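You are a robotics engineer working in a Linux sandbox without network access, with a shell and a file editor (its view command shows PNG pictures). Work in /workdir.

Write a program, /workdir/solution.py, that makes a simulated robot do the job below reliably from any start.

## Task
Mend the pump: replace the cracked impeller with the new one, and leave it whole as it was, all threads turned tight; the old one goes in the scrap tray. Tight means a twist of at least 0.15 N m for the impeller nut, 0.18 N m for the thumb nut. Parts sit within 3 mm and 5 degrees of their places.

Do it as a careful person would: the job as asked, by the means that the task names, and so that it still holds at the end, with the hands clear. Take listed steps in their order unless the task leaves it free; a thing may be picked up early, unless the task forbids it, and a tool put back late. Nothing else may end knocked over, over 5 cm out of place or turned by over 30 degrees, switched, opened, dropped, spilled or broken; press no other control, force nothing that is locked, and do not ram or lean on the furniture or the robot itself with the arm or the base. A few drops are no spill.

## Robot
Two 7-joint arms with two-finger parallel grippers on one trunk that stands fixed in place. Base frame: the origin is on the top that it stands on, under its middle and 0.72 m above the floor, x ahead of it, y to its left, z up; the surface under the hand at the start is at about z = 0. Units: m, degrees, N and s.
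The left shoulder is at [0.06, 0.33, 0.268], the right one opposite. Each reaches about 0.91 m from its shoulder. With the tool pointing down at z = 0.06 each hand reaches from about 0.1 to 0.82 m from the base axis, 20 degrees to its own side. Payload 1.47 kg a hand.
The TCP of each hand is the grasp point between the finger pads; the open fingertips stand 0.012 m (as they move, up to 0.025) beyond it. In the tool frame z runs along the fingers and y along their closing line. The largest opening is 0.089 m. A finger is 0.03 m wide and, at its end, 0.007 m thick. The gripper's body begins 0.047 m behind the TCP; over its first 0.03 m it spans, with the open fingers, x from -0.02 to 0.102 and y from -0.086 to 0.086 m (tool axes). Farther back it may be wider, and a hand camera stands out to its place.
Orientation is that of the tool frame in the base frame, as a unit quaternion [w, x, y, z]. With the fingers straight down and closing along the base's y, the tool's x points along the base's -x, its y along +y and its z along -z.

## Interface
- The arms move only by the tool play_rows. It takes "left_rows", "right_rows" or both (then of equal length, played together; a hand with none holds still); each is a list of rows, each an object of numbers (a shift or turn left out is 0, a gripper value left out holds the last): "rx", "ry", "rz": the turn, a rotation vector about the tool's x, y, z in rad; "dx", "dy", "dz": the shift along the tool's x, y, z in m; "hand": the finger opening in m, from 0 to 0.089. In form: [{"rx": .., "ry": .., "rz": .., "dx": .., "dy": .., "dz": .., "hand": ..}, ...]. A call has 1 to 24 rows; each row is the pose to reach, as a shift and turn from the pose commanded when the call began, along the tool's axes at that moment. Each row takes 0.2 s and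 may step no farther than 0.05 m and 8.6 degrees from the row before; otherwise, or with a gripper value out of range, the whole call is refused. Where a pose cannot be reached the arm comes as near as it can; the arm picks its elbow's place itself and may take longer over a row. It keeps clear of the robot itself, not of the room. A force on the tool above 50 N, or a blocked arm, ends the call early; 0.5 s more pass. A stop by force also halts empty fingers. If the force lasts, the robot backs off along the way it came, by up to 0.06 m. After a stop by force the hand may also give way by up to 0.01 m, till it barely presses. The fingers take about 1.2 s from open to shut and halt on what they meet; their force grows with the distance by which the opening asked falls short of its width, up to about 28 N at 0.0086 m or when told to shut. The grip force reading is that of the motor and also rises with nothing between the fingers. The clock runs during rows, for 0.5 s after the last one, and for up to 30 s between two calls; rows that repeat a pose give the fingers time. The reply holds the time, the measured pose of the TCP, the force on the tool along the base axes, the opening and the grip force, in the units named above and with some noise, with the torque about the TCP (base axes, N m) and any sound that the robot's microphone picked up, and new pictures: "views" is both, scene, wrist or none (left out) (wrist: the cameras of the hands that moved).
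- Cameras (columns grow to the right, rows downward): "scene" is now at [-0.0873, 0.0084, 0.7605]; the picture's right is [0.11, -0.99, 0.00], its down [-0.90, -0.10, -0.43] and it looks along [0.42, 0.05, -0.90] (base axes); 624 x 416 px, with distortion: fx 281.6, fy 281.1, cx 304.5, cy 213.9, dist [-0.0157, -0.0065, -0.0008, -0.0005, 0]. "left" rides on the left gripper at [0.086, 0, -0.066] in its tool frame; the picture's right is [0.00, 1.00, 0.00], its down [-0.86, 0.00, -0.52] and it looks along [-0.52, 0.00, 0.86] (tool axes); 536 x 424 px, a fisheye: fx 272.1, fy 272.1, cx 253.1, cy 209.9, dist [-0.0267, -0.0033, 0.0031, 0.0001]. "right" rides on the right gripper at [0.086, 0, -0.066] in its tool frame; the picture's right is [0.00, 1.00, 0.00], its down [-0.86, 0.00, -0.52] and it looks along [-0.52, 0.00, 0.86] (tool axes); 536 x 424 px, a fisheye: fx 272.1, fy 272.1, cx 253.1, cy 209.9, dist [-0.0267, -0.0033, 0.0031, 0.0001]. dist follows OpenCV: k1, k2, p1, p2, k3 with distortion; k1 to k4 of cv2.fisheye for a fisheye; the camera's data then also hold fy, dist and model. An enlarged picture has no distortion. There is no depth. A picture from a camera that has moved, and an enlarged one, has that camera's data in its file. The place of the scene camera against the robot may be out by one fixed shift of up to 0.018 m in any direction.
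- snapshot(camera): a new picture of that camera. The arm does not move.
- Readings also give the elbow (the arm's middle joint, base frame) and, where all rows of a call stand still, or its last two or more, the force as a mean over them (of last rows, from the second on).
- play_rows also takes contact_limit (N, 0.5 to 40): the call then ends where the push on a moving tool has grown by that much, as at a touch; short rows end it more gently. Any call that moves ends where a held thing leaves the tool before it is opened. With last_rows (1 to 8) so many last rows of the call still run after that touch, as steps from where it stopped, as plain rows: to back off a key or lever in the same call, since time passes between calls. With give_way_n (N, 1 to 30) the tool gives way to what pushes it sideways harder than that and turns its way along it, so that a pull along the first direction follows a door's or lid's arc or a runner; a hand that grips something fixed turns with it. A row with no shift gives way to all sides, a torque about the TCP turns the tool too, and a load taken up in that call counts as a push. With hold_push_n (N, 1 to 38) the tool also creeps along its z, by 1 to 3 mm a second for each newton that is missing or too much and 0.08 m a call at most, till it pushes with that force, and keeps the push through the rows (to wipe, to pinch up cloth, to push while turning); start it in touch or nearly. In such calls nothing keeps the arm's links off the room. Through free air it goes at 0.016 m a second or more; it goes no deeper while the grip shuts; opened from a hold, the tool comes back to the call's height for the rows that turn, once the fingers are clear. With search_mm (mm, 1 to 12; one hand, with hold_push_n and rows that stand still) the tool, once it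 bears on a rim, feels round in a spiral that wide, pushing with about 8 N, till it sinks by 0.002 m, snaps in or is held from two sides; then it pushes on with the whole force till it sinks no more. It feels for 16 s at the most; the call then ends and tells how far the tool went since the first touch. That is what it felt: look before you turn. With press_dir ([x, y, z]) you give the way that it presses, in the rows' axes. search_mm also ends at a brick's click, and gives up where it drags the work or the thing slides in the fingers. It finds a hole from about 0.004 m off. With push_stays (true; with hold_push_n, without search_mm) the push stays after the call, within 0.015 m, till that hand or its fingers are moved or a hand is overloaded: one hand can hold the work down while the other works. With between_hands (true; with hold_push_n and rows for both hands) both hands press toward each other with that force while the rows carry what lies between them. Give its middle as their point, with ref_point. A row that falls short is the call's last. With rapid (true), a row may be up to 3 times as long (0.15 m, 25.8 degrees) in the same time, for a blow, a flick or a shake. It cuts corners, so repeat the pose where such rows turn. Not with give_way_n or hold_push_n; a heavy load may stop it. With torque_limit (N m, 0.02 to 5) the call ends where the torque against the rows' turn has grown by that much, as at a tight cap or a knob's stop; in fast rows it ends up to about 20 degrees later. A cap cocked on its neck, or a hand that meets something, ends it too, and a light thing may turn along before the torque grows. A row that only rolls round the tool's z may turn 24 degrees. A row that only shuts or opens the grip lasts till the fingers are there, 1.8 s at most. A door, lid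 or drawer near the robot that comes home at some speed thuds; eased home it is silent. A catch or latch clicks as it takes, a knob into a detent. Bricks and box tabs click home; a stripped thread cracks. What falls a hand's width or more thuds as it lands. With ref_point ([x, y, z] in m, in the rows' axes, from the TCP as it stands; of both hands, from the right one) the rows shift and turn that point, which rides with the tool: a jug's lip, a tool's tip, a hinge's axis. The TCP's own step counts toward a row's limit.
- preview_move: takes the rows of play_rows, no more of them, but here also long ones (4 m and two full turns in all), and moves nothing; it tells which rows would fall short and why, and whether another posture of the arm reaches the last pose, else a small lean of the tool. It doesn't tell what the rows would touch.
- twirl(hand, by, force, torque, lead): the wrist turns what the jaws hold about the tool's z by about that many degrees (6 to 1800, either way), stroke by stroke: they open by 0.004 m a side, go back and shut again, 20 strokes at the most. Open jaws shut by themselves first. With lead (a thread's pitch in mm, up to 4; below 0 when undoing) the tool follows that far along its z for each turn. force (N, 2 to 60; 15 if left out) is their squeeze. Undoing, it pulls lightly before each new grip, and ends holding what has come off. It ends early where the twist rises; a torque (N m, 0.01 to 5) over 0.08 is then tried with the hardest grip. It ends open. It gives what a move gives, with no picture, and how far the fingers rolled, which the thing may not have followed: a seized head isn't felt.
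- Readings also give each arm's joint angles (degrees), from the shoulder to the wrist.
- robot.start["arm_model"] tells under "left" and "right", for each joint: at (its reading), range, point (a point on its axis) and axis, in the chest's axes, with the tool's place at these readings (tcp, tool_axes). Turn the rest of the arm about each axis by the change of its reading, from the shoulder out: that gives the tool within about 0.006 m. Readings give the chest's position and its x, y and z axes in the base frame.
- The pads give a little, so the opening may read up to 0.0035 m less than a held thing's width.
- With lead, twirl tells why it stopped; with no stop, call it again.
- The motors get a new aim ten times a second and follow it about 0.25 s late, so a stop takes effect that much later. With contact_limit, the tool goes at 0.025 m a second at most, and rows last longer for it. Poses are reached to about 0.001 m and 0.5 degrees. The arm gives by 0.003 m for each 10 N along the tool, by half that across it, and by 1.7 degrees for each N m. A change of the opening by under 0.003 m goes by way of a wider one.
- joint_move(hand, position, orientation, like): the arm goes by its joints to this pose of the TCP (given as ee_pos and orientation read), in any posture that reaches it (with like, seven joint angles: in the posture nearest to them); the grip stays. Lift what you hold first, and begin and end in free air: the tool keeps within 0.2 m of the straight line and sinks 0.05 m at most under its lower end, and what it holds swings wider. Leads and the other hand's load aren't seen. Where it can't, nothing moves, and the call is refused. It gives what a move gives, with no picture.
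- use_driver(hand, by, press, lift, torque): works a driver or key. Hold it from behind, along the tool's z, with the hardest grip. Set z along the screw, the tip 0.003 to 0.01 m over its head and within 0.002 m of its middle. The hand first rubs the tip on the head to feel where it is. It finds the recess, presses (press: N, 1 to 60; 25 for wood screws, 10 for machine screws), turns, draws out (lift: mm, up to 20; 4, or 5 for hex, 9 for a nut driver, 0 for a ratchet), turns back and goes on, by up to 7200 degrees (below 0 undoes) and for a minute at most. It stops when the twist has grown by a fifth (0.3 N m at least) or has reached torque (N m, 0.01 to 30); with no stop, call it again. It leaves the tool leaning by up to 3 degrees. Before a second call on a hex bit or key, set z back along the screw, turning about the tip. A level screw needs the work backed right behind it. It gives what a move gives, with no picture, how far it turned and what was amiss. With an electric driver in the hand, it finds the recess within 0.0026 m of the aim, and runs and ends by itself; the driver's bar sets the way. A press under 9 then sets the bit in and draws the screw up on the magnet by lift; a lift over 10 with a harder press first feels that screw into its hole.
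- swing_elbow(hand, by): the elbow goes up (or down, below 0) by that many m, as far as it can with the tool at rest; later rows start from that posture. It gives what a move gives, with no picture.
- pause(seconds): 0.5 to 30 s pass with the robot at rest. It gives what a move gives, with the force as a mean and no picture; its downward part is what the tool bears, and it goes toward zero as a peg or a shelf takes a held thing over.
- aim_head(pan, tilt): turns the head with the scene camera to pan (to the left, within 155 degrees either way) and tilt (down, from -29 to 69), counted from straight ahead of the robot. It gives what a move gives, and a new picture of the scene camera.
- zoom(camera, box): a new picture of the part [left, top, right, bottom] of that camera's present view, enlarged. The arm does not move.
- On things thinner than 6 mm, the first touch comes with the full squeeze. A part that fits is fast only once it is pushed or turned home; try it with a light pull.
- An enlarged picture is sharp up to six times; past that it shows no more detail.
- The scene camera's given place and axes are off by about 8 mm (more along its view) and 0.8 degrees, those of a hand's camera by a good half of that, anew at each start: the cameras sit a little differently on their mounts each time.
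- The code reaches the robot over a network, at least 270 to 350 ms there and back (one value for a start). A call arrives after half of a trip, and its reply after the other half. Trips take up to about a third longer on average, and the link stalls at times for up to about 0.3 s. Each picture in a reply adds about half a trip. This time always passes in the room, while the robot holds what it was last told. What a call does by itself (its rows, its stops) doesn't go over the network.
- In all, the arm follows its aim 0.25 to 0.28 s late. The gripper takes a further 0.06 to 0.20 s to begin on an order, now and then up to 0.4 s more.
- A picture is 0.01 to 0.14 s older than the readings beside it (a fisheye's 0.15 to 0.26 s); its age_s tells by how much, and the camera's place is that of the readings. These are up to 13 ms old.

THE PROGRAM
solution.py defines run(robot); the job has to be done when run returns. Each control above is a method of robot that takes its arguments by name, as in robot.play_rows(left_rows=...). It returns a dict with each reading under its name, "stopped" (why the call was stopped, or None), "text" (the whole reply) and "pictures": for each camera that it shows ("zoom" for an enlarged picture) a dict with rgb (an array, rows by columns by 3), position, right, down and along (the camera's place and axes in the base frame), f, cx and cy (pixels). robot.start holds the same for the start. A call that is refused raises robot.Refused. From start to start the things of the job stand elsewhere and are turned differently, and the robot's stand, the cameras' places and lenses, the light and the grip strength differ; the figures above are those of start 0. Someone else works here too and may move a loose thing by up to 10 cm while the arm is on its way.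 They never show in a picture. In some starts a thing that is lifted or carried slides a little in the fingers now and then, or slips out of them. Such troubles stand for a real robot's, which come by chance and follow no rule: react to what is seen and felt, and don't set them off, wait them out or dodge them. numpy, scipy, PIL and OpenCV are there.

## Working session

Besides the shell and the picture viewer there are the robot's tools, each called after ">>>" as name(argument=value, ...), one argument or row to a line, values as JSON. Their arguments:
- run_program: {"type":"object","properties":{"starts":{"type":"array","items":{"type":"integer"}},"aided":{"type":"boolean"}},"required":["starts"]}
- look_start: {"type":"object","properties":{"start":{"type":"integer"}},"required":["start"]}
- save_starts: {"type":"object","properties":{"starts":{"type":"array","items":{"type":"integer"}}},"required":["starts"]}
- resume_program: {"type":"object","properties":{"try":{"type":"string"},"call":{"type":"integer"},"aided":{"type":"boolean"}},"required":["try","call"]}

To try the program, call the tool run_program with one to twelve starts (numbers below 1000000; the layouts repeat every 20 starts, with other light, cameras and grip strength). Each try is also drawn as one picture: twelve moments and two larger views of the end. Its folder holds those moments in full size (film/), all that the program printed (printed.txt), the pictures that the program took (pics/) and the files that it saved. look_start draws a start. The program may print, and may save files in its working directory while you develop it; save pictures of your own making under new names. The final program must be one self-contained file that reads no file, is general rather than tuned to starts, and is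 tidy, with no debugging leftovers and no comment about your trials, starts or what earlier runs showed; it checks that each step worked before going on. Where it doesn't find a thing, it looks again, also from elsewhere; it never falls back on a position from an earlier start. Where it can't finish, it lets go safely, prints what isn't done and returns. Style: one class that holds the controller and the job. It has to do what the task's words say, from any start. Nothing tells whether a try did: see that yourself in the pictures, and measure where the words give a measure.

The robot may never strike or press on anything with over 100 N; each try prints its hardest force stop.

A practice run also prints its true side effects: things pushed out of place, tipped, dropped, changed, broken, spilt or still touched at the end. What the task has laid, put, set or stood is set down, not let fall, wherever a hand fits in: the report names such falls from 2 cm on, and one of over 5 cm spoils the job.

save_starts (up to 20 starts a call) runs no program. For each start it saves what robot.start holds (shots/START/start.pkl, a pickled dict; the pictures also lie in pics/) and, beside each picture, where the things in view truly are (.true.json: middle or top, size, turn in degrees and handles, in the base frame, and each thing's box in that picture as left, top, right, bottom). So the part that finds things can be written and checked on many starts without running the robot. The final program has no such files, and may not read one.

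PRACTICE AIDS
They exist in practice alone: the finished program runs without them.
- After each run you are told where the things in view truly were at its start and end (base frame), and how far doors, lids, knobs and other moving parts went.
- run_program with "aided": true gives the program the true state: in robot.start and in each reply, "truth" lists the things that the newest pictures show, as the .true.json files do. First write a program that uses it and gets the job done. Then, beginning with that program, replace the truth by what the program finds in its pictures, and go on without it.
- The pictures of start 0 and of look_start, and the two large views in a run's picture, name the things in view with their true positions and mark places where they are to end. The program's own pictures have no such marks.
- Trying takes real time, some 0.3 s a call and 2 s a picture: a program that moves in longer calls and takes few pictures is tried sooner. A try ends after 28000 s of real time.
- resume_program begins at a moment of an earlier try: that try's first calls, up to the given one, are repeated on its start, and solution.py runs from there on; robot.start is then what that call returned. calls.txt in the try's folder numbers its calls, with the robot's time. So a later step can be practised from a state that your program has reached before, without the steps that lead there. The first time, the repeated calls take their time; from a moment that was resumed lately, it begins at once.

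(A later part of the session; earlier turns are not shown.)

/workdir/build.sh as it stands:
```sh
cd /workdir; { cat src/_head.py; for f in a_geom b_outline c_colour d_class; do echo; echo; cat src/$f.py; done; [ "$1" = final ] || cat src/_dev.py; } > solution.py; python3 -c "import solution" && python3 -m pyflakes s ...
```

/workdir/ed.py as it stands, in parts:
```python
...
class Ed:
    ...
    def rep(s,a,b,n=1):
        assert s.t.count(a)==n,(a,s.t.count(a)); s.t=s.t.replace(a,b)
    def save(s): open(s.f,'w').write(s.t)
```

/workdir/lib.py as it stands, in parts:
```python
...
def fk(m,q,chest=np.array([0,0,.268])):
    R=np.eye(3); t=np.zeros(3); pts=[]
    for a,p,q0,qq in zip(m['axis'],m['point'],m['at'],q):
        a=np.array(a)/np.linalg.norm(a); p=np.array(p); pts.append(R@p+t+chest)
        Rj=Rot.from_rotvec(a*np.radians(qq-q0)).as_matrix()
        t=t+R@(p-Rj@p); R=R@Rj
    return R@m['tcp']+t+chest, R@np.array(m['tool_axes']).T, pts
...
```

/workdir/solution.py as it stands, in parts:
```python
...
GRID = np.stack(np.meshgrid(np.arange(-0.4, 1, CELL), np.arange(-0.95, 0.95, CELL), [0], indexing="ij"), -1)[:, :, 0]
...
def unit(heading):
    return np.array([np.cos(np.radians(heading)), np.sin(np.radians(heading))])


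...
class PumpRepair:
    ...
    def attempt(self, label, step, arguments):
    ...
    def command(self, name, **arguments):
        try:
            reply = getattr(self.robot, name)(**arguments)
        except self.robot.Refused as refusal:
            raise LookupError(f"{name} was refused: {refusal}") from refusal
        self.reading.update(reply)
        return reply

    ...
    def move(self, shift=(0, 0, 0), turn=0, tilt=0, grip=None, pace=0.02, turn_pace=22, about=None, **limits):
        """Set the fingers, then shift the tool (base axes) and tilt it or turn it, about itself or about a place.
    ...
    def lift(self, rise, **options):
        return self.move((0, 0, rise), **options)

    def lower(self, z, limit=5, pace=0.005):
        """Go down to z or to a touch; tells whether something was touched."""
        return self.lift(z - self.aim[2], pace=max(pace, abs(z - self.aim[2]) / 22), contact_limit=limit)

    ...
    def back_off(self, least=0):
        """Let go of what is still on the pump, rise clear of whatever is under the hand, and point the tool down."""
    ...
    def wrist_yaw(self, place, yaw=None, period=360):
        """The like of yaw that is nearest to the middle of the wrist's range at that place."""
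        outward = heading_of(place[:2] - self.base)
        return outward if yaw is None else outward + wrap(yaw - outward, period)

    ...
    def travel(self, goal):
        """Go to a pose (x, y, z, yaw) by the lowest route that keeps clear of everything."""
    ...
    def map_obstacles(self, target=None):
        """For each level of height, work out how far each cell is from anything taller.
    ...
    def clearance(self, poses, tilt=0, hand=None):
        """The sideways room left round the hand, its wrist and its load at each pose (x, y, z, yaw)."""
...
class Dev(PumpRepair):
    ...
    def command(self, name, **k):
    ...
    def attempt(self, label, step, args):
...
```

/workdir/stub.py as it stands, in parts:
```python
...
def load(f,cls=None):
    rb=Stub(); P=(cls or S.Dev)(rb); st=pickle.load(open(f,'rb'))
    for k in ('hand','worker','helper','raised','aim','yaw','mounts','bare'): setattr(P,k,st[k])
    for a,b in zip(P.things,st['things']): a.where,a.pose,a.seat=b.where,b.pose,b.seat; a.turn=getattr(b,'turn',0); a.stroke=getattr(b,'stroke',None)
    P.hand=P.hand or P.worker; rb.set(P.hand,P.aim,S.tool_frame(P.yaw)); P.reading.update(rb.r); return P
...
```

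```bash
cd /workdir && cat lib.py | head -120; grep -n "elbow" runs/017_start0/calls.txt | head -3; sed -n 314,318p runs/017_start0/calls.txt | cut -c1-300
```

```text
import numpy as np, cv2, pickle
from scipy.spatial.transform import Rotation as Rot
np.set_printoptions(precision=4,suppress=True,linewidth=200)
def quat2R(q): return Rot.from_quat([q[1],q[2],q[3],q[0]]).as_matrix()
def R2quat(R):
    q=Rot.from_matrix(R).as_quat(); return [float(q[3]),float(q[0]),float(q[1]),float(q[2])]
def down(yaw,tilt=0):
    """tool down, tool x (camera side) pointing at heading yaw (deg)"""
    a=np.radians(yaw); x=np.array([np.cos(a),np.sin(a),0]); z=np.array([0,0,-1.])
    R=np.column_stack([x,np.cross(z,x),z])
    return R@Rot.from_rotvec([0,np.radians(tilt),0]).as_matrix()
def project(pic,P):
    P=np.atleast_2d(P)-pic['position']
    x,y,z=P@pic['right'],P@pic['down'],P@pic['along']
    fy=pic.get('fy',pic['f']); d=pic.get('dist')
    if pic.get('model')=='fisheye':
        r=np.hypot(x,y)+1e-12; t=np.arctan2(r,z); td=t*(1+d[0]*t**2+d[1]*t**4+d[2]*t**6+d[3]*t**8)
        a,b=x/r*td,y/r*td
    else:
        a,b=x/z,y/z
        if d is not None:
            r2=a*a+b*b; k=1+d[0]*r2+d[1]*r2**2+d[4]*r2**3
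            a,b=a*k+2*d[2]*a*b+d[3]*(r2+2*a*a), b*k+d[2]*(r2+2*b*b)+2*d[3]*a*b
    return np.column_stack([pic['cx']+pic['f']*a,pic['cy']+fy*b])
class Dev:
    def __init__(s,robot):
        s.r=robot; s.st=dict(robot.start); s.n=0; s.log=[]
    def call(s,name,quiet=False,**k):
        try: r=getattr(s.r,name)(**k)
        except s.r.Refused as e:
            print('REFUSED',name,e); return None
        s.n+=1
        for a,b in r.items():
            if a not in('pictures','text'): s.st[a]=b
        known=('time_s','left_','right_','chest','head pan')
        extra=[l for l in r["text"].split("\n") if not l.startswith(known) and "joints allow" not in l]
        kk={a:b for a,b in k.items() if 'rows' not in a}
        if not quiet: print(f'[{s.n}] t={s.st["time_s"]}',name,kk,'stopped=',r.get('stopped'),extra)
        if r.get('pictures'):
            s.log.append(dict(n=s.n,st={a:b for a,b in s.st.items() if a not in('pictures','text')},pictures=r['pictures']))
        return r
    def save(s): pickle.dump(s.log,open('log.pkl','wb'))
    def pose(s,h): return np.array(s.st[h+'_ee_pos']),quat2R(s.st[h+'_orientation'])
    def show(s,h,tag=''):
        p,R=s.pose(h)
        print('    ',tag,h,p,'yaw %.1f'%np.degrees(np.arctan2(R[1,0],R[0,0])),'z',R[:2,2],'F',s.st[h+'_ft_force'],'T',s.st[h+'_ft_torque'],'gap',s.st[h+'_finger_gap'],s.st[h+'_gripper_force'],'q',s.st[h+'_joint angles'])
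    def rows(s,h,p,R=None,hand=None,step=0.04,rstep=8,hold=0):
        p0,R0=s.pose(h)
        d=R0.T@(np.array(p)-p0); rv=np.zeros(3) if R is None else Rot.from_matrix(R0.T@R).as_rotvec()
        n=int(max(1,np.ceil(np.linalg.norm(d)/step),np.ceil(np.degrees(np.linalg.norm(rv))/rstep)))
        out=[]
        for i in list(range(1,n+1))+[n]*hold:
            row=dict(zip(('dx','dy','dz','rx','ry','rz'),map(float,np.r_[d,rv]*i/n)))
            if hand is not None: row['hand']=hand
            out.append(row)
        return out
    def move(s,h,p,R=None,hand=None,step=0.04,rstep=8,hold=0,**k):
        for _ in range(6):
            rows=s.rows(h,p,R,hand,step,rstep,hold)
            r=s.call('play_rows',**{h+'_rows':rows[:24]},**(k if len(rows)<=24 else {a:b for a,b in k.items() if a!='views'}))
            s.show(h)
            if len(rows)<=24 or r is None or r['stopped']: return r
    def play(s,h,rows,**k):
        r=s.call('play_rows',**{h+'_rows':rows},**k); s.show(h); return r
    def grip(s,h,w,**k): return s.play(h,[{'hand':w}],**k)
    def cam(s,h):
        p,R=s.pose(h)
        if not hasattr(s,'intr'): s.intr={}
        if h not in s.intr:
            pic=s.r.start['pictures'].get(h) or s.call('snapshot',camera=h)['pictures'][h]
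            s.intr[h]={k:v for k,v in pic.items() if k!='rgb'}
        c=dict(s.intr[h]); c.update(position=p+R@[.086,0,-.066],right=R@[0,1,0],down=R@[-.856,0,-.517],along=R@[-.517,0,.856]); return c
    def zoom_at(s,h,P,rad):
        P=np.array(P); uv=project(s.cam(h),P+rad*np.r_[np.eye(3),-np.eye(3)])
        c=uv.mean(0); w=np.abs(uv-c).max()
        box=[max(0,c[0]-w),max(0,c[1]-w),min(536,c[0]+w),min(424,c[1]+w)]
        r=s.call('zoom',camera=h,box=[int(round(b)) for b in box])
        return r and r['pictures']['zoom']

from scipy.optimize import least_squares
def fk(m,q,chest=np.array([0,0,.268])):
    R=np.eye(3); t=np.zeros(3); pts=[]
    for a,p,q0,qq in zip(m['axis'],m['point'],m['at'],q):
        a=np.array(a)/np.linalg.norm(a); p=np.array(p); pts.append(R@p+t+chest)
        Rj=Rot.from_rotvec(a*np.radians(qq-q0)).as_matrix()
        t=t+R@(p-Rj@p); R=R@Rj
    return R@m['tcp']+t+chest, R@np.array(m['tool_axes']).T, pts
def ik(m,p,R):
    sh=m['point'][0]; head=np.degrees(np.arctan2(p[1]-sh[1],p[0]-sh[0])); sg=m['axis'][0][2]
    yaw=np.degrees(np.arctan2(R[1,0],R[0,0]))
    q0=np.array([sg*head,0,0,60,0,60,sg*((head-yaw+180)%360-180)])
    def f(q):
        a,B,_=fk(m,q); return np.r_[(a-p)*10,Rot.from_matrix(B@R.T).as_rotvec(),q[2]*1e-2]
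    return least_squares(f,q0).x
def jm(d,h,p,R):
    q=ik(d.model[h],np.array(p),R); print('like',q)
    r=d.call('joint_move',hand=h,position=[float(x) for x in p],orientation=R2quat(R),like=[float(x) for x in q]); d.show(h); return r
def ray(pic,uv):
    uv=np.atleast_2d(uv).astype(float); fy=pic.get('fy',pic['f']); K=np.array([[pic['f'],0,pic['cx']],[0,fy,pic['cy']],[0,0,1]])
    if pic.get('model')=='fisheye': ab=cv2.fisheye.undistortPoints(uv[:,None],K,np.array(pic['dist']))[:,0]
    else: ab=cv2.undistortPoints(uv[:,None],K,np.array(pic.get('dist',[0]*5),float))[:,0]
    return ab[:,:1]*pic['right']+ab[:,1:]*pic['down']+pic['along']
def onz(pic,uv,z):
    r=ray(pic,uv); return pic['position']+r*((z-pic['position'][2])/r[:,2:])
def ortho(pic,c,half,res,z,yaw=0):
    g=np.arange(-half,half+res/2,res); X,Y=np.meshgrid(g,-g); a=np.radians(yaw)
    P=np.stack([c[0]+X*np.cos(a)-Y*np.sin(a),c[1]+X*np.sin(a)+Y*np.cos(a),X*0+z],-1)
    uv=project(pic,P.reshape(-1,3)).reshape(*X.shape,2).astype(np.float32)
    return cv2.remap(pic['rgb'],uv,None,cv2.INTER_LINEAR)
import json
def loadpic(f):
    p={k:(np.array(v) if isinstance(v,list) else v) for k,v in json.load(open(f[:-4]+'.json')).items()}
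    p['rgb']=cv2.imread(f)[:,:,::-1].copy(); return p

import sys
def tolog():
    sys.stdout=open('log.txt','w',buffering=1)
class Arm:
    """tracks commanded pose, tool down"""
    def __init__(s,d,h): s.d=d; s.h=h; s.sync(True)
314 731.8 s play_rows
315 737.9 s joint_move
316 741.9 s play_rows
317 743.7 s play_rows
318 746.6 s play_rows
```

View /workdir/runs/017_start0/film/09_915s.png

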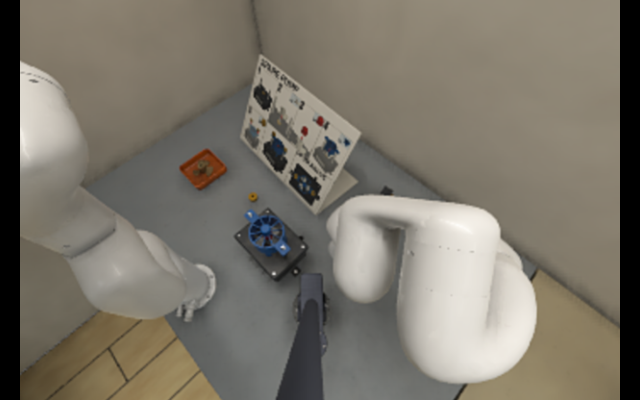

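```bash
cd /workdir && cat > t16.py <<'EOF'
import pickle,numpy as np,sys,re,glob,json
from lib import fk
def model(start):
    s=pickle.load(open(f'shots/{start}/start.pkl','rb')); return s['arm_model']
m=model(0)
for k in ('at','point','axis'): print(k,np.round(m['right'][k],3).tolist())
def leaf(start):
    t=[t for t in json.load(open(f'shots/{start}/pics/000_scene.true.json'))['things'] if t['name']=='leaflet'][0]
    a=np.radians(t['yaw']); u=np.array([np.cos(a),np.sin(a),0]); v=np.array([-np.sin(a),np.cos(a),0]); c=np.array(t['centre'])
    return [np.round(c+sx*.21*u+sy*.096*v+[0,0,.132],3) for sx in (1,-1) for sy in (1,-1)]
print(leaf(0))
for q in ([89,-35,-74,172,36,42,-134],[115,-22,-101,160,59,55,-155],[122,-20,-108,160,61,56,-158],[-24,-20,94,164,-56,58,156],[22,18,-3,138,84,71,-155],[60,16,-39,145,66,88,-164],[67,-30,0,168,0,42,-60]):
    p,R,pts=fk(m['right'],q)
    print(q,'tcp',p.round(3)); print('   ',[x.round(3).tolist() for x in pts[3:]])
EOF
python3 t16.py
```

```text
at [47.43, 8.4, 4.44, 87.82, -0.66, 83.81, -128.11]
point [[0.06, -0.33, 0.0], [0.06, -0.33, 0.0], [0.089, -0.298, 0.29], [0.121, -0.258, 0.282], [0.337, 0.016, 0.322], [0.337, 0.016, 0.322], [0.384, 0.076, 0.225]]
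axis [[0.0, 0.0, 1.0], [-0.736, 0.676, 0.0], [0.099, 0.108, 0.989], [-0.786, 0.618, 0.011], [0.614, 0.782, -0.108], [-0.787, 0.617, -0.0], [0.0, 0.0, -1.0]]
[array([ 0.401, -0.157,  0.265]), array([ 0.276, -0.012,  0.265]), array([0.718, 0.118, 0.265]), array([0.593, 0.263, 0.265])]
[89, -35, -74, 172, 36, 42, -134] tcp [ 0.164 -0.093  0.094]
    [[0.108, -0.487, 0.516], [0.231, -0.273, 0.267], [0.231, -0.273, 0.267], [0.241, -0.196, 0.171]]
[115, -22, -101, 160, 59, 55, -155] tcp [ 0.223 -0.072  0.096]
    [[0.157, -0.416, 0.536], [0.294, -0.267, 0.249], [0.294, -0.267, 0.249], [0.291, -0.194, 0.15]]
[122, -20, -108, 160, 61, 56, -158] tcp [ 0.219 -0.075  0.084]
    [[0.164, -0.401, 0.538], [0.293, -0.267, 0.24], [0.293, -0.267, 0.24], [0.286, -0.197, 0.139]]
[-24, -20, 94, 164, -56, 58, 156] tcp [ 0.319 -0.233  0.097]
    [[-0.013, -0.24, 0.542], [0.141, -0.124, 0.249], [0.141, -0.124, 0.249], [0.212, -0.143, 0.15]]
[22, 18, -3, 138, 84, 71, -155] tcp [ 0.364 -0.008  0.098]
    [[0.191, -0.28, 0.53], [0.391, -0.215, 0.249], [0.391, -0.215, 0.249], [0.404, -0.142, 0.151]]
[60, 16, -39, 145, 66, 88, -164] tcp [ 0.225 -0.05   0.103]
    [[0.149, -0.243, 0.538], [0.355, -0.213, 0.256], [0.355, -0.213, 0.256], [0.324, -0.15, 0.154]]
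[67, -30, 0, 168, 0, 42, -60] tcp [ 0.162 -0.089  0.099]
    [[0.021, -0.423, 0.548], [0.133, -0.159, 0.345], [0.133, -0.159, 0.345], [0.162, -0.089, 0.248]]
```

```bash
cd /workdir && cat t12.py; cat sim.py; cat stub.py; cat t13.py; cat ed.py
```

```text
# simulate lay-down spots for each run's layout, then check a tilt spot exists for each part at each stage
from stub import *
import glob
T=[]
for d in sorted(glob.glob('runs/'+sys.argv[1])):
    st=sorted(glob.glob(d+'/state*')); P=load(st[min(3,len(st)-1)],S.PumpRepair); P.hand=P.worker; P.raised={P.helper}; out=[]; zs=[]
    P.swing_to=lambda s:(zs.append(s[2]),setattr(P,'aim',s[:3].copy()),setattr(P,'yaw',s[3]))
    def tilt(p):
        w,p.where,p.askew,p.turn=p.where,'hand',True,0; P.map_obstacles(); a=P.aim.copy(); P.aim[2]=.1
        s,m,t=max(((*P.free_spot(False,t),t) for t in S.TILTS),key=lambda w:w[1]); P.aim=a
        if m>-9: out.append('%d/%2.0f%s'%(t//10,P.clearance(s,t)[0]*1000,'b' if (s[:2]-.23*S.unit(s[3]))[0]<0 else ' '))
        else: s=None; out.append('-----')
        p.where,p.askew=w,False; return s
    info=[]
    for p in (*P.thumb_nuts,P.guard,P.cap_nut,P.old):
        P.aim=np.array([*p.seat[:2],.18+p.depth]); P.yaw=P.wrist_yaw(P.aim)+150 if hasattr(p,'pitch') else P.wrist_yaw(P.aim,p.seat[3],180)
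        tilt(p); p.where='hand'; p.turn=p.seat[3]-P.yaw; P.map_obstacles(); t0=time.time(); s=P.free_spot(p is P.old,0)[0]; dt=time.time()-t0; r=P.clearance(s)[0]; zs.clear(); P.travel(s+[0,0,.04,0])
        info.append('(%.0f,%.0f r%.0f z%.0f)'%(*s[:2]*1000,r*1000,max(zs)*1000)); p.where='bench'; p.pose=np.array([*s[:2],0,s[3]+p.turn])
    P.map_obstacles(); im=mapimg(P)
    for p in (P.new,P.cap_nut,P.guard,*P.thumb_nuts):
        s=tilt(p); p.where='pump'; p.pose=p.seat.copy()
        px=lambda q:(int((.95-q[1])/.005),int((1-q[0])/.005))
        if s is not None and p is P.cap_nut: cv2.line(im,px(s),px(s[:2]-.25*S.unit(s[3])),(255,255,255))
    print(d[9:].ljust(9),' '.join(out),' '.join(info),'%.2f'%dt); T.append(im[20:250])
T+=[T[0]*0]*(-len(T)%4); cv2.imwrite('pics/m.png',np.vstack([np.hstack(T[i:i+4]) for i in range(0,len(T),4)]))
# planning-only dry run of the whole job on saved maps, with made-up drops; args: p_slip seeds [pattern]
from stub import *
import glob,io,contextlib,collections,traceback,multiprocessing as mp
np.set_printoptions(precision=3,suppress=True)
class Sim(S.PumpRepair):
    p=0
    def map_obstacles(s,target=None):
        key=(target and target.name,int(s.bare.sum()),tuple((t.where in S.AT_REST and t.pose.tobytes()) for t in s.things)); C=s.__dict__.setdefault('C',{})
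        if key not in C:
            if len(C)>5: C.clear()
            super().map_obstacles(target); C[key]=s.heights,s.levels,s.room
        s.heights,s.levels,s.room=C[key]
    def truth(s,part): return s.T.setdefault(part.name,[part.pose.copy(),0,0])
    def swing_to(s,pose):
        a=s.aim.copy(); h=s.held; s.moves+=1
        assert abs(pose[3]-s.wrist_yaw(pose))<176,('wrist',pose)
        assert .2<np.linalg.norm(pose[:2]-s.base)<.71,('reach',pose)
        super().swing_to(pose)
        if h: s.zmax=max(s.zmax,pose[2])
        if h and s.rng.random()<s.p:
            s.drop(h,a[:2]+s.rng.random()*(pose[:2]-a[:2])); h.where,h.pose='lost',np.array([*s.aim[:2],0,0]); raise RuntimeError('slip')
    def drop(s,h,at):
        nut=hasattr(h,'pitch'); h.where='lost'; s.map_obstacles(h)
        for i in range(500):
            q=at+s.rng.normal(size=2)*((.04 if nut else .015)+i*.001); c=S.cells(*q); z=s.heights[c]
            if (z==0 or z==S.PUMP_TOP and s.rng.random()<.3) and s.room[(np.searchsorted(s.levels,z),*c)]>h.radius and np.linalg.norm(q)>.07: break
        lean=s.rng.choice([0,90,90,180] if h.shape=='thumb nut' else [0,90]) if nut else 0
        s.T[h.name]=[np.array([*q,z,s.rng.uniform(-180,180)]),lean,s.rng.uniform(-180,180)]; print('DROP',h.name,s.T[h.name])
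    def trace(s,part,guess,reach,sweep=0):
        if part.where in('hand','pump','loose'): return 0,0,np.array(guess,float)
        t,lean,_=s.truth(part)
        if lean==0 and np.abs(t[:2]-guess[:2]).max()<reach and abs(t[2]-guess[2])<.005: return 0,0,np.array([*t[:3],guess[3]+S.wrap(t[3]-guess[3],part.period)])
    def locate(s,*a):
        t=s.trace(*a); return t and t[2].copy()
    def tray_pose(s): return s.truth(s.tray)[0].copy()
    def hand_view(s): s.looks+=1; return None
    def candidates(s,v,t): return []
    def find(s,part):
        t,lean,head=s.truth(part); s.looks=0; mid=t[:3]+[0,0,part.height/2 if lean!=90 else part.radius]; s.inspect(part,mid)
        if s.looks<2: raise RuntimeError('not found (%d looks)'%s.looks)
        A=R.from_euler('ZYZ',[head,lean,t[3]-head],degrees=True).as_matrix(); return mid-A[:,2]*part.height/2,A
    def grasp(s,part,tcp=None,opening=None):
        s.robot.floor=-1; s.robot.w=part.width; super().grasp(part,tcp,opening); s.map_obstacles(part); c=s.clearance([*s.aim,s.yaw],s.tilt)[0]
        if c<-.006 and part is not s.old and part.where not in('pump','loose'): raise RuntimeError('touch %.3f'%c)
        t=s.truth(part); s.rel=t[2]-s.yaw
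    def set_down(s,place,floor):
        h=s.held; t=s.truth(h); s.robot.floor=floor+h.depth; lean=90*np.rint((t[1]-s.tilt)/90)
        s.T[h.name]=[np.array([*place,floor,s.yaw+h.turn]),lean,s.yaw+(0 if s.tilt else s.rel)]; print('set',h.name,s.hand,place,s.tilt); super().set_down(place,floor)
    def unscrew(s,nut):
        nut.stroke=s.turn_range(nut.seat[2]+nut.depth); s.strokes.append(int(np.ptp(nut.stroke))); s.move(turn=nut.stroke[1]-s.yaw); s.grasp(nut)
    def screw_on(s,nut): s.line_up(nut); nut.where='loose'
    slide_on=screw_on
def one(a):
    d,seed,p=a; st=sorted(glob.glob(d+'/state*')); P=load(st[min(3,len(st)-1)],Sim)
    if P.tray.pose is None or P.new.pose is None: return None
    P.T={}; P.p=p; P.rng=np.random.default_rng(seed); P.moves=P.zmax=0; P.strokes=[]; P.survey=P.calibrate=lambda:None; P.new.where='bench'
    for t in P.things: P.truth(t)
    o=io.StringIO()
    with contextlib.redirect_stdout(o):
        try: P.run()
        except Exception: print(traceback.format_exc())
    return d,seed,o.getvalue().strip().split('\n'),P.moves,P.zmax,P.strokes
if __name__=='__main__':
    cv2.setNumThreads(1); S.TRIES=12; p=float(sys.argv[1]); n=sys.argv[2]; D=sorted(sum([glob.glob('runs/'+x) for x in sys.argv[3:]],[]))
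    seeds=[int(n[1:])] if n[0]=='=' else None
    jobs=[(d,k,p) for i,d in enumerate(D) for k in (seeds or range(100*i,100*i+int(n)))]; ok=tot=drops=0
    for r in mp.Pool().imap(one,jobs):
        if not r: continue
        d,seed,L,m,z,st=r; good=L[-1]=='The pump is mended.'; ok+=good; tot+=1; drops+=sum(l.startswith('DROP') for l in L)
        tr=collections.Counter(l.split("': ")[1] for l in L if l.startswith('Trouble') and not l.endswith('slip'))
        if seeds: print('\n'.join(L))
        if not good or tr or not p: print(d[5:],seed,'OK' if good else 'FAIL '+L[-1][:45],m,'z%.2f'%z,st if not p else [l for l in L if l.startswith('DROP')][-1:],dict(tr))
    print(ok,'of',tot,'drops',drops)
import pickle, numpy as np, cv2, time, sys
import solution as S
from scipy.spatial.transform import Rotation as R
class Stub:
    class Refused(Exception): pass
    def __init__(s):
        s.start=pickle.load(open('shots/0/start.pkl','rb')); s.r=dict(s.start); s.r['text']=''; s.floor=.027; s.w=.025
    def set(s,h,p,A): s.r[h+'_ee_pos']=list(p); s.r[h+'_orientation']=list(np.roll(R.from_matrix(A).as_quat(),1))
    def joint_move(s,hand,position,orientation,like): s.r[hand+'_ee_pos']=position; s.r[hand+'_orientation']=orientation; s.r['stopped']=None; return dict(s.r)
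    def pause(s,**k): return dict(s.r,stopped=None)
    def preview_move(s,**k): return dict(text='every row is in reach',stopped=None)
    def play_rows(s,left_rows=None,right_rows=None,**k):
        h='left' if left_rows else 'right'; rows=left_rows or right_rows; assert len(rows)<=24,len(rows)
        p=np.array(s.r[h+'_ee_pos']); A=R.from_quat(np.roll(s.r[h+'_orientation'],-1)).as_matrix(); s.r['stopped']=None
        for r in rows:
            if 'hand' in r: assert 0<=r['hand']<=.089; s.r[h+'_finger_gap']=max(r['hand'],s.w)
        r=rows[-1]; q=p+A@[r.get(x,0) for x in('dx','dy','dz')]
        if q[2]<s.floor and 'contact_limit' in k: q[2]=s.floor; s.r['stopped']='touch'
        if k.get('torque_limit',0)>.2: s.r['stopped']='torque measured'
        s.set(h,q,A@R.from_rotvec([r.get(x,0) for x in('rx','ry','rz')]).as_matrix()); return dict(s.r)
def load(f,cls=None):
    rb=Stub(); P=(cls or S.Dev)(rb); st=pickle.load(open(f,'rb'))
    for k in ('hand','worker','helper','raised','aim','yaw','mounts','bare'): setattr(P,k,st[k])
    for a,b in zip(P.things,st['things']): a.where,a.pose,a.seat=b.where,b.pose,b.seat; a.turn=getattr(b,'turn',0); a.stroke=getattr(b,'stroke',None)
    P.hand=P.hand or P.worker; rb.set(P.hand,P.aim,S.tool_frame(P.yaw)); P.reading.update(rb.r); return P
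def mapimg(P):
    h=sum((r==0)*1. for r in P.room); return cv2.applyColorMap((h/h.max()*255).astype(np.uint8)[::-1,::-1],2)
if __name__=='__main__':
    P=load('runs/014_start0/state_313.pkl'); P.cap_nut.where='lost'; t=time.time()
    P.map_obstacles(); print('map',time.time()-t); cv2.imwrite('pics/map.png',mapimg(P))
    P.rescue(P.cap_nut,np.array([.259,-.094,.0125]),S.turned([-90,0,0])); print(time.time()-t)
    P.cap_nut.where='bench'; P.locate=lambda p,g,*a: np.array(g,float); P.trace=lambda p,g,*a:(0,0,np.array(g,float)); P.cap_nut.stroke=[-74,226]; P.on_thread=lambda r: True
    P.pick_up(P.cap_nut,P.worker); P.robot.floor=.144; P.screw_on(P.cap_nut)
    F = pickle.load(open('runs/014_start3/fits.pkl','rb'))
    for i in (3,4,14,23,26,29):
        v,shape,guess,a,k,pose,share=F[i]; v['rgb']=cv2.imdecode(v['jpg'],1); S.fit_outline(v,shape,guess,*a)
    import json
    from PIL import Image
    seen={}
    for n in ('378','406','413','421'):
        c=json.load(open(f'runs/014_start0/pics/{n}_right.json')); c['rgb']=np.array(Image.open(f'runs/014_start0/pics/{n}_right.png').convert('RGB')); c['position']=np.array(c['position'])
        P.reading['right_elbow']=[.06,-.33,.55]; P.reading['left_elbow']=[.06,.33,.55]
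        v=P.wide_view({'pictures':{'right':c}},'right'); P.cap_nut.pose=np.array([.25,-.08,0,0])
        for p in P.things[:-1]:
            cs=P.candidates(v,p)
            if cs: seen.setdefault(p.name,(p,[]))[1].append(cs[0])
    for p,s in seen.values():
        if len(s)>1: t=time.time(); print(p.name,p.pose*1000); S.fit_solid(s,p.shape,[0]); print(time.time()-t)
    c=json.load(open('runs/014_start0/pics/390_scene.json')); v=dict(c); v['position']=np.array(c['position']); v['axes']=np.column_stack([c['right'],c['down'],c['along']])
    print(1000*(S.on_plane(v,[(251.7,57.5),(355.8,139.2)],.265)-S.on_plane(v,[(230,143.3),(310,221.7)],0)))
# maps from states: args run:call ...
from stub import *
import glob; np.set_printoptions(precision=3)
T=[]
for a in sys.argv[1:]:
    r,n=a.split(':'); st=[f for f in sorted(glob.glob('runs/%s/state*'%r),key=lambda f:int(f.split('_')[-1][:-4])) if int(f.split('_')[-1][:-4])<=int(n)][-1]
    P=load(st,S.PumpRepair); P.map_obstacles(); H=np.minimum(P.heights,.33)
    im=cv2.applyColorMap((H/.33*255).astype(np.uint8)[::-1,::-1],2); im[P.bare[::-1,::-1]]=im[P.bare[::-1,::-1]]*.7+70
    px=lambda q:(int((.95-q[1])/.005),int((1-q[0])/.005)); cv2.line(im,px(P.aim),px(P.aim[:2]+.1*S.unit(P.yaw)),(255,255,255))
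    print(st,P.hand,P.aim,P.yaw,P.clearance([*P.aim,P.yaw]),[(t.where,None if t.pose is None else (t.pose[:2]*1000).astype(int).tolist()) for t in P.things]); T.append(im[10:250])
c=min(4,len(T)); T+=[T[0]*0]*(-len(T)%c); M=np.vstack([np.hstack(T[i:i+c]) for i in range(0,len(T),c)]); cv2.imwrite('pics/m.png',cv2.resize(M,None,fx=4//c,fy=4//c,interpolation=0) if c>1 else cv2.resize(M,None,fx=2,fy=2,interpolation=0))
import re
class Ed:
    def __init__(s,f='src/d_class.py'): s.f=f; s.t=open(f).read()
    def span(s,name):
        m=re.search(r'^( *)def %s\('%name,s.t,re.M); assert m,name
        e=re.compile(r'\n\n+(?= {0,%d}\S)'%len(m.group(1))).search(s.t,m.end())
        return m.start(), (e.start()+1 if e else len(s.t))
    def put(s,name,text):
        a,b=s.span(name); text=text.strip('\n')
        s.t=s.t[:a]+(text+'\n'+s.t[b:] if text else s.t[b:].lstrip('\n'))
    def rep(s,a,b,n=1):
        assert s.t.count(a)==n,(a,s.t.count(a)); s.t=s.t.replace(a,b)
    def save(s): open(s.f,'w').write(s.t)
```

```bash
cd /workdir && ls -d runs/016* runs/017* | tr '\n' ' '; python3 - <<'EOF'
from ed import Ed
e=Ed()
e.rep("rooms[np.abs(np.linalg.norm(wrists - self.base, axis=1) - 0.4) > 0.18] = -1","rooms[np.abs(np.linalg.norm(wrists - self.base, axis=1) - 0.44) > 0.14] = -1")
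e.save()
EOF
bash build.sh; python3 t12.py '017_*' | cut -c1-100 ; cp pics/m.png pics/m17.png;  python3 t12.py '016_*' | cut -c1-100
```

```text
runs/016_start0 runs/016_start1 runs/016_start11 runs/016_start13 runs/016_start14 runs/016_start17 runs/016_start18 runs/016_start2 runs/016_start4 runs/016_start5 runs/016_start7 runs/016_start8 runs/017_start0 runs/017_start1 runs/017_start10 runs/017_start12 runs/017_start13 runs/017_start15 runs/017_start17 runs/017_start18 runs/017_start3 runs/017_start4 runs/017_start7 runs/017_start8 1487 solution.py
start0    6/27  6/27  7/28  ----- ----- 5/14  5/ 7  7/28  6/21  6/21  (220,-70 r35 z157) (340,190 r4
start1    7/21  7/21  7/25  6/14  6/16  7/10  7/ 4  7/32  7/46  7/46  (160,-50 r41 z197) (320,210 r3
start10   7/35  7/50  7/45  7/40  7/54  7/50  7/50  7/50  7/50  7/50  (320,10 r46 z207) (380,130 r44
start12   7/23  7/28  7/45  7/46  7/39  7/40  7/20  7/45  7/46  7/46  (180,-50 r42 z177) (360,-30 r5
start13   7/41  7/39  7/45  7/50  7/43  7/45  7/45  7/40  7/45  7/45  (280,-30 r44 z207) (340,190 r4
start15   7/15  6/22  7/25  5/22  6/22  7/14b 7/ 6b 7/25  7/ 8  7/ 8  (240,-50 r46 z177) (380,-170 r
start17   7/45  7/27  7/27  7/29  7/25  6/24  5/24  7/36  7/30  7/30  (220,-90 r48 z157) (300,190 r4
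start18   6/27  6/27  7/28  6/31  7/27  7/11  5/16  7/28  5/15  5/15  (220,-90 r55 z157) (340,170 r4
start3    7/19  7/25  7/39  6/45  7/27  7/46  7/45  7/42  7/26  7/26  (200,-10 r40 z177) (420,130 r3
start4    7/30  7/43  7/31  7/43  7/28  7/33  7/18  7/51  7/33  7/33  (260,30 r45 z177) (320,30 r31 
start7    7/12  7/30  7/37  7/35  7/47  7/25  5/25  7/45  7/44  7/44  (160,-10 r30 z177) (320,10 r44
start8    7/15  7/31  7/28  7/18  7/18  7/18  5/26  7/49  7/42  7/46  (280,-30 r48 z177) (340,-50 r3
start0    6/27  6/27  7/28  ----- ----- 5/14  5/ 7  7/28  6/21  6/21  (220,-70 r35 z157) (340,190 r4
start1    7/21  7/21  7/25  5/15  6/16  7/10  7/ 4  7/32  7/46  7/46  (160,-50 r41 z197) (320,210 r3
start11   7/15  7/25  7/49  6/16  7/31  7/17  5/26  7/32  7/39  7/48  (180,-50 r37 z177) (340,-50 r4
start13   7/41  7/39  7/45  7/45  7/43  7/43  7/43  7/50  7/43  7/43  (280,-30 r44 z207) (340,190 r4
start14   7/38  7/36  7/38  6/24  6/27  6/37  5/10  6/35  7/36  7/36  (220,-110 r48 z177) (300,190 r
start17   7/18  7/31  7/30  6/26  6/15  6/17  5/17  7/40  7/39  7/39  (180,-70 r46 z197) (300,50 r38
start18   6/29  6/27  7/28  6/31  7/31  6/13  5/17  7/28  5/17  5/17  (220,-30 r39 z177) (340,170 r4
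start2    7/22  7/35  7/45  7/35  7/35  7/42  7/28  7/25  7/46  7/46  (180,-50 r42 z177) (400,150 r3
start4    7/30  7/43  7/31  7/22  7/28  7/33  7/18  7/51  7/33  7/33  (260,30 r45 z177) (320,30 r31 
start5    7/31  7/26  7/45  7/15  7/15  7/15  5/19  7/32  7/31  7/31  (320,-50 r44 z177) (340,10 r29
start7    7/30  7/30  7/37  7/24  7/29  7/23  5/25  7/42  7/44  7/44  (160,-10 r30 z177) (320,10 r44
start8    7/15  7/31  7/28  5/26  6/10  5/26  5/26  7/49  7/42  7/46  (280,-30 r48 z177) (340,-50 r3
```

```bash
cd /workdir && python3 - <<'EOF'
import json
for s in range(20):
    T=json.load(open(f'shots/{s}/pics/000_scene.true.json'))['things']
    g=[t for t in T if t['name']=='impeller guard']; l=[t for t in T if t['name']=='leaflet']
    print(s,[(t['centre'],t['yaw']) for t in g+l])
EOF
cat > src/_exp1.py <<'EOF'
class Exp(Dev):
    def run(self):
        self.attempt("a", self.survey, ()); self.attempt("b", self.calibrate, ())
        rng = np.random.default_rng(int(self.robot.start['pictures']['scene']['rgb'].sum()))
        self.move(grip=0.028)
        self.map_obstacles()
        places = GRID[::4, ::4, :2].reshape(-1, 2)
        own = np.linalg.norm(places - self.base, axis=1)
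        places = places[(places[:, 0] > .05) & (own > .23) & (own < .6)]
        poses = np.array([[*p, .098, self.wrist_yaw(p) + s * t] for p in places for t in range(60, 151, 15) for s in (1, -1)])
        poses = poses[self.clearance(poses, 70) > .012]
        w = np.linalg.norm(poses[:, :2] - .2316 * unit(poses[:, 3]).T - self.base, axis=1)
        out = []
        for i, lo in enumerate((.22, .24, .26, .28, .30, .32, .35, .4, .22, .25)):
            c = poses[(w > lo) & (w < lo + .025)]
            if not len(c): continue
            p = c[rng.integers(len(c))]
            rec = dict(pose=p, base=self.base, hand=self.hand, swing=i >= 8, log=[])
            def note(t): rec['log'].append((t, self.reading[self.hand + '_elbow'], self.reading[self.hand + '_joint angles']))
            try:
                self.travel(p); note('start')
                if i >= 8:
                    for k in range(2):
                        self.move(tilt=35); note('tilt'); self.command('swing_elbow', hand=self.hand, by=.05); note('swing')
                else:
                    self.move(tilt=70); note('tilt')
                self.lower(.03, 4); note('low')
                self.lift(.06); self.back_off(); note('back')
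            except (RuntimeError, LookupError) as e:
                print('Trouble', e); note('trouble'); self.back_off()
            out.append(rec); pickle.dump(out, open('exp.pkl', 'wb'))
Dev0 = Dev
def run(robot):
    sys.stdout = open('log.txt', 'w', buffering=1)
    try: Exp(robot).run()
    except Exception: print(traceback.format_exc())
EOF
bash build.sh && cat src/_exp1.py >> solution.py
```

```text
0 [([0.17, 0.113, 0.117], -135.0), ([0.497, 0.053, 0.133], -139.0)]
1 [([0.17, 0.113, 0.117], -135.0), ([0.559, 0.14, 0.133], -145.0)]
2 [([0.24, 0.113, 0.117], -135.0)]
3 [([0.276, 0.148, 0.117], -135.0), ([0.64, 0.053, 0.133], -118.0)]
4 [([0.24, 0.184, 0.117], -135.0), ([0.591, 0.145, 0.133], -137.0)]
5 [([0.24, 0.113, 0.117], -135.0)]
6 [([0.24, 0.113, 0.117], -135.0)]
7 [([0.205, 0.148, 0.117], -135.0), ([0.564, 0.222, 0.133], -133.0)]
8 [([0.205, 0.148, 0.117], -135.0), ([0.553, 0.152, 0.133], -135.0)]
9 [([0.24, 0.184, 0.117], -135.0), ([0.553, 0.093, 0.133], -134.0)]
10 [([0.24, 0.2, 0.117], -90.0), ([0.502, 0.398, 0.133], -78.0)]
11 [([0.24, 0.113, 0.117], -135.0), ([0.604, 0.15, 0.133], -142.0)]
12 [([0.24, 0.113, 0.117], -135.0)]
13 [([0.19, 0.15, 0.117], -90.0), ([0.47, 0.455, 0.133], -75.0)]
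14 [([0.17, 0.042, 0.117], -135.0), ([0.616, 0.093, 0.133], -141.0)]
15 [([0.219, -0.205, 0.117], 135.0), ([0.223, -0.627, 0.133], 131.0)]
16 [([0.17, 0.113, 0.117], -135.0), ([0.488, 0.09, 0.133], -148.0)]
17 [([0.134, 0.078, 0.117], -135.0), ([0.572, 0.17, 0.133], -143.0)]
18 [([0.17, 0.113, 0.117], -135.0), ([0.518, 0.034, 0.133], -140.0)]
19 [([0.24, 0.2, 0.117], -90.0), ([0.503, 0.447, 0.133], -110.0)]
1487 solution.py
```

>>> run_program(
  starts=[10,13,19,3,4,23],
  aided=true,
)

```text
start 10: the program ran to its end; ended at 225 s after 98 calls; force stops 0; side effects: none; picture: runs/018_start10/film.png
truly, at the start (base frame, m): new impeller middle [0.214, -0.057, 0.015], turned -42.0 degrees; impeller guard middle [0.24, 0.2, 0.117], turned -90.0 degrees; impeller nut middle [0.24, 0.2, 0.12], turned -90.0 degrees; thumb nut middle [0.24, 0.263, 0.149], turned -90.0 degrees; thumb nut middle [0.24, 0.137, 0.149], turned -90.0 degrees; cracked impeller middle [0.24, 0.197, 0.095], turned -90.0 degrees; pump scrap top [0.255, 0.58, 0.004], turned -90.0 degrees; leaflet middle [0.502, 0.398, 0.133], turned -78.0 degrees; scrap tray middle [0.255, 0.58, 0.015], turned -90.0 degrees
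truly, at the end (base frame, m): new impeller middle [0.214, -0.057, 0.015], turned -42.0 degrees; impeller guard middle [0.24, 0.2, 0.117], turned -90.0 degrees; impeller nut middle [0.24, 0.2, 0.12], turned -90.0 degrees; thumb nut middle [0.24, 0.263, 0.149], turned -90.0 degrees; thumb nut middle [0.24, 0.137, 0.149], turned -90.0 degrees; cracked impeller middle [0.24, 0.197, 0.095], turned -90.0 degrees; pump scrap top [0.255, 0.58, 0.004], turned -90.0 degrees

start 13: the program ran to its end; ended at 227 s after 94 calls; force stops 0; side effects: none; picture: runs/018_start13/film.png
truly, at the start (base frame, m): new impeller middle [0.177, -0.036, 0.015], turned -21.0 degrees; impeller guard middle [0.19, 0.15, 0.117], turned -90.0 degrees; impeller nut middle [0.19, 0.15, 0.12], turned -90.0 degrees; thumb nut middle [0.19, 0.213, 0.149], turned -90.0 degrees; thumb nut middle [0.19, 0.087, 0.149], turned -90.0 degrees; cracked impeller middle [0.19, 0.147, 0.095], turned -90.0 degrees; pump scrap top [0.205, 0.53, 0.004], turned -90.0 degrees; leaflet middle [0.47, 0.455, 0.133], turned -75.0 degrees; scrap tray middle [0.205, 0.53, 0.015], turned -90.0 degrees
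truly, at the end (base frame, m): new impeller middle [0.177, -0.036, 0.015], turned -21.0 degrees; impeller guard middle [0.19, 0.15, 0.117], turned -90.0 degrees; impeller nut middle [0.19, 0.15, 0.12], turned -90.0 degrees; thumb nut middle [0.19, 0.213, 0.149], turned -90.0 degrees; thumb nut middle [0.19, 0.087, 0.149], turned -90.0 degrees; cracked impeller middle [0.19, 0.147, 0.095], turned -90.0 degrees; pump scrap top [0.205, 0.53, 0.004], turned -90.0 degrees

start 19: the program ran to its end; ended at 226 s after 96 calls; force stops 0; side effects: none; picture: runs/018_start19/film.png
truly, at the start (base frame, m): new impeller middle [0.229, -0.014, 0.015], turned -152.0 degrees; impeller guard middle [0.24, 0.2, 0.117], turned -90.0 degrees; impeller nut middle [0.24, 0.2, 0.12], turned -90.0 degrees; thumb nut middle [0.24, 0.263, 0.149], turned -90.0 degrees; thumb nut middle [0.24, 0.137, 0.149], turned -90.0 degrees; cracked impeller middle [0.24, 0.197, 0.095], turned -90.0 degrees; pump scrap top [0.255, 0.58, 0.004], turned -90.0 degrees; leaflet middle [0.503, 0.447, 0.133], turned -110.0 degrees; scrap tray middle [0.255, 0.58, 0.015], turned -90.0 degrees
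truly, at the end (base frame, m): new impeller middle [0.229, -0.014, 0.015], turned -152.0 degrees; impeller guard middle [0.24, 0.2, 0.117], turned -90.0 degrees; impeller nut middle [0.24, 0.2, 0.12], turned -90.0 degrees; thumb nut middle [0.24, 0.263, 0.149], turned -90.0 degrees; thumb nut middle [0.24, 0.137, 0.149], turned -90.0 degrees; cracked impeller middle [0.24, 0.197, 0.095], turned -90.0 degrees; pump scrap top [0.255, 0.58, 0.004], turned -90.0 degrees

start 3: the program ran to its end; ended at 218 s after 94 calls; force stops 0; side effects: none; picture: runs/018_start3/film.png
truly, at the start (base frame, m): new impeller middle [0.245, -0.116, 0.015], turned -5.0 degrees; impeller guard middle [0.276, 0.148, 0.117], turned -135.0 degrees; impeller nut middle [0.276, 0.148, 0.12], turned -135.0 degrees; thumb nut middle [0.32, 0.193, 0.149], turned -135.0 degrees; thumb nut middle [0.231, 0.104, 0.149], turned -135.0 degrees; cracked impeller middle [0.274, 0.147, 0.095], turned -135.0 degrees; pump scrap top [0.555, 0.407, 0.004], turned -135.0 degrees; leaflet middle [0.64, 0.053, 0.133], turned -118.0 degrees; scrap tray middle [0.555, 0.407, 0.015], turned -135.0 degrees
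truly, at the end (base frame, m): new impeller middle [0.245, -0.116, 0.015], turned -5.0 degrees; impeller guard middle [0.276, 0.148, 0.117], turned -135.0 degrees; impeller nut middle [0.276, 0.148, 0.12], turned -135.0 degrees; thumb nut middle [0.32, 0.193, 0.149], turned -135.0 degrees; thumb nut middle [0.231, 0.104, 0.149], turned -135.0 degrees; cracked impeller middle [0.274, 0.147, 0.095], turned -135.0 degrees; pump scrap top [0.555, 0.407, 0.004], turned -135.0 degrees

start 4: the program ran to its end; ended at 219 s after 94 calls; force stops 0; side effects: none; picture: runs/018_start4/film.png
truly, at the start (base frame, m): new impeller middle [0.19, -0.071, 0.015], turned -165.0 degrees; impeller guard middle [0.24, 0.184, 0.117], turned -135.0 degrees; impeller nut middle [0.24, 0.184, 0.12], turned -135.0 degrees; thumb nut middle [0.285, 0.228, 0.149], turned -135.0 degrees; thumb nut middle [0.196, 0.139, 0.149], turned -135.0 degrees; cracked impeller middle [0.239, 0.182, 0.095], turned -135.0 degrees; pump scrap top [0.52, 0.442, 0.004], turned -135.0 degrees; scrap tray middle [0.52, 0.442, 0.015], turned -135.0 degrees; leaflet middle [0.591, 0.145, 0.133], turned -137.0 degrees
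truly, at the end (base frame, m): new impeller middle [0.19, -0.071, 0.015], turned -165.0 degrees; impeller guard middle [0.24, 0.184, 0.117], turned -135.0 degrees; impeller nut middle [0.24, 0.184, 0.12], turned -135.0 degrees; thumb nut middle [0.285, 0.228, 0.149], turned -135.0 degrees; thumb nut middle [0.196, 0.139, 0.149], turned -135.0 degrees; cracked impeller middle [0.239, 0.182, 0.095], turned -135.0 degrees; pump scrap top [0.52, 0.442, 0.004], turned -135.0 degrees

start 23: the program ran to its end; ended at 225 s after 98 calls; force stops 0; side effects: none; picture: runs/018_start23/film.png
truly, at the start (base frame, m): new impeller middle [0.245, -0.116, 0.015], turned -5.0 degrees; impeller guard middle [0.276, 0.148, 0.117], turned -135.0 degrees; impeller nut middle [0.276, 0.148, 0.12], turned -135.0 degrees; thumb nut middle [0.32, 0.193, 0.149], turned -135.0 degrees; thumb nut middle [0.231, 0.104, 0.149], turned -135.0 degrees; cracked impeller middle [0.274, 0.147, 0.095], turned -135.0 degrees; pump scrap top [0.555, 0.407, 0.004], turned -135.0 degrees; scrap tray middle [0.555, 0.407, 0.015], turned -135.0 degrees; leaflet middle [0.64, 0.053, 0.133], turned -118.0 degrees
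truly, at the end (base frame, m): new impeller middle [0.245, -0.116, 0.015], turned -5.0 degrees; impeller guard middle [0.276, 0.148, 0.117], turned -135.0 degrees; impeller nut middle [0.276, 0.148, 0.12], turned -135.0 degrees; thumb nut middle [0.32, 0.193, 0.149], turned -135.0 degrees; thumb nut middle [0.231, 0.104, 0.149], turned -135.0 degrees; cracked impeller middle [0.274, 0.147, 0.095], turned -135.0 degrees; pump scrap top [0.555, 0.407, 0.004], turned -135.0 degrees; leaflet middle [0.64, 0.053, 0.133], turned -118.0 degrees
```

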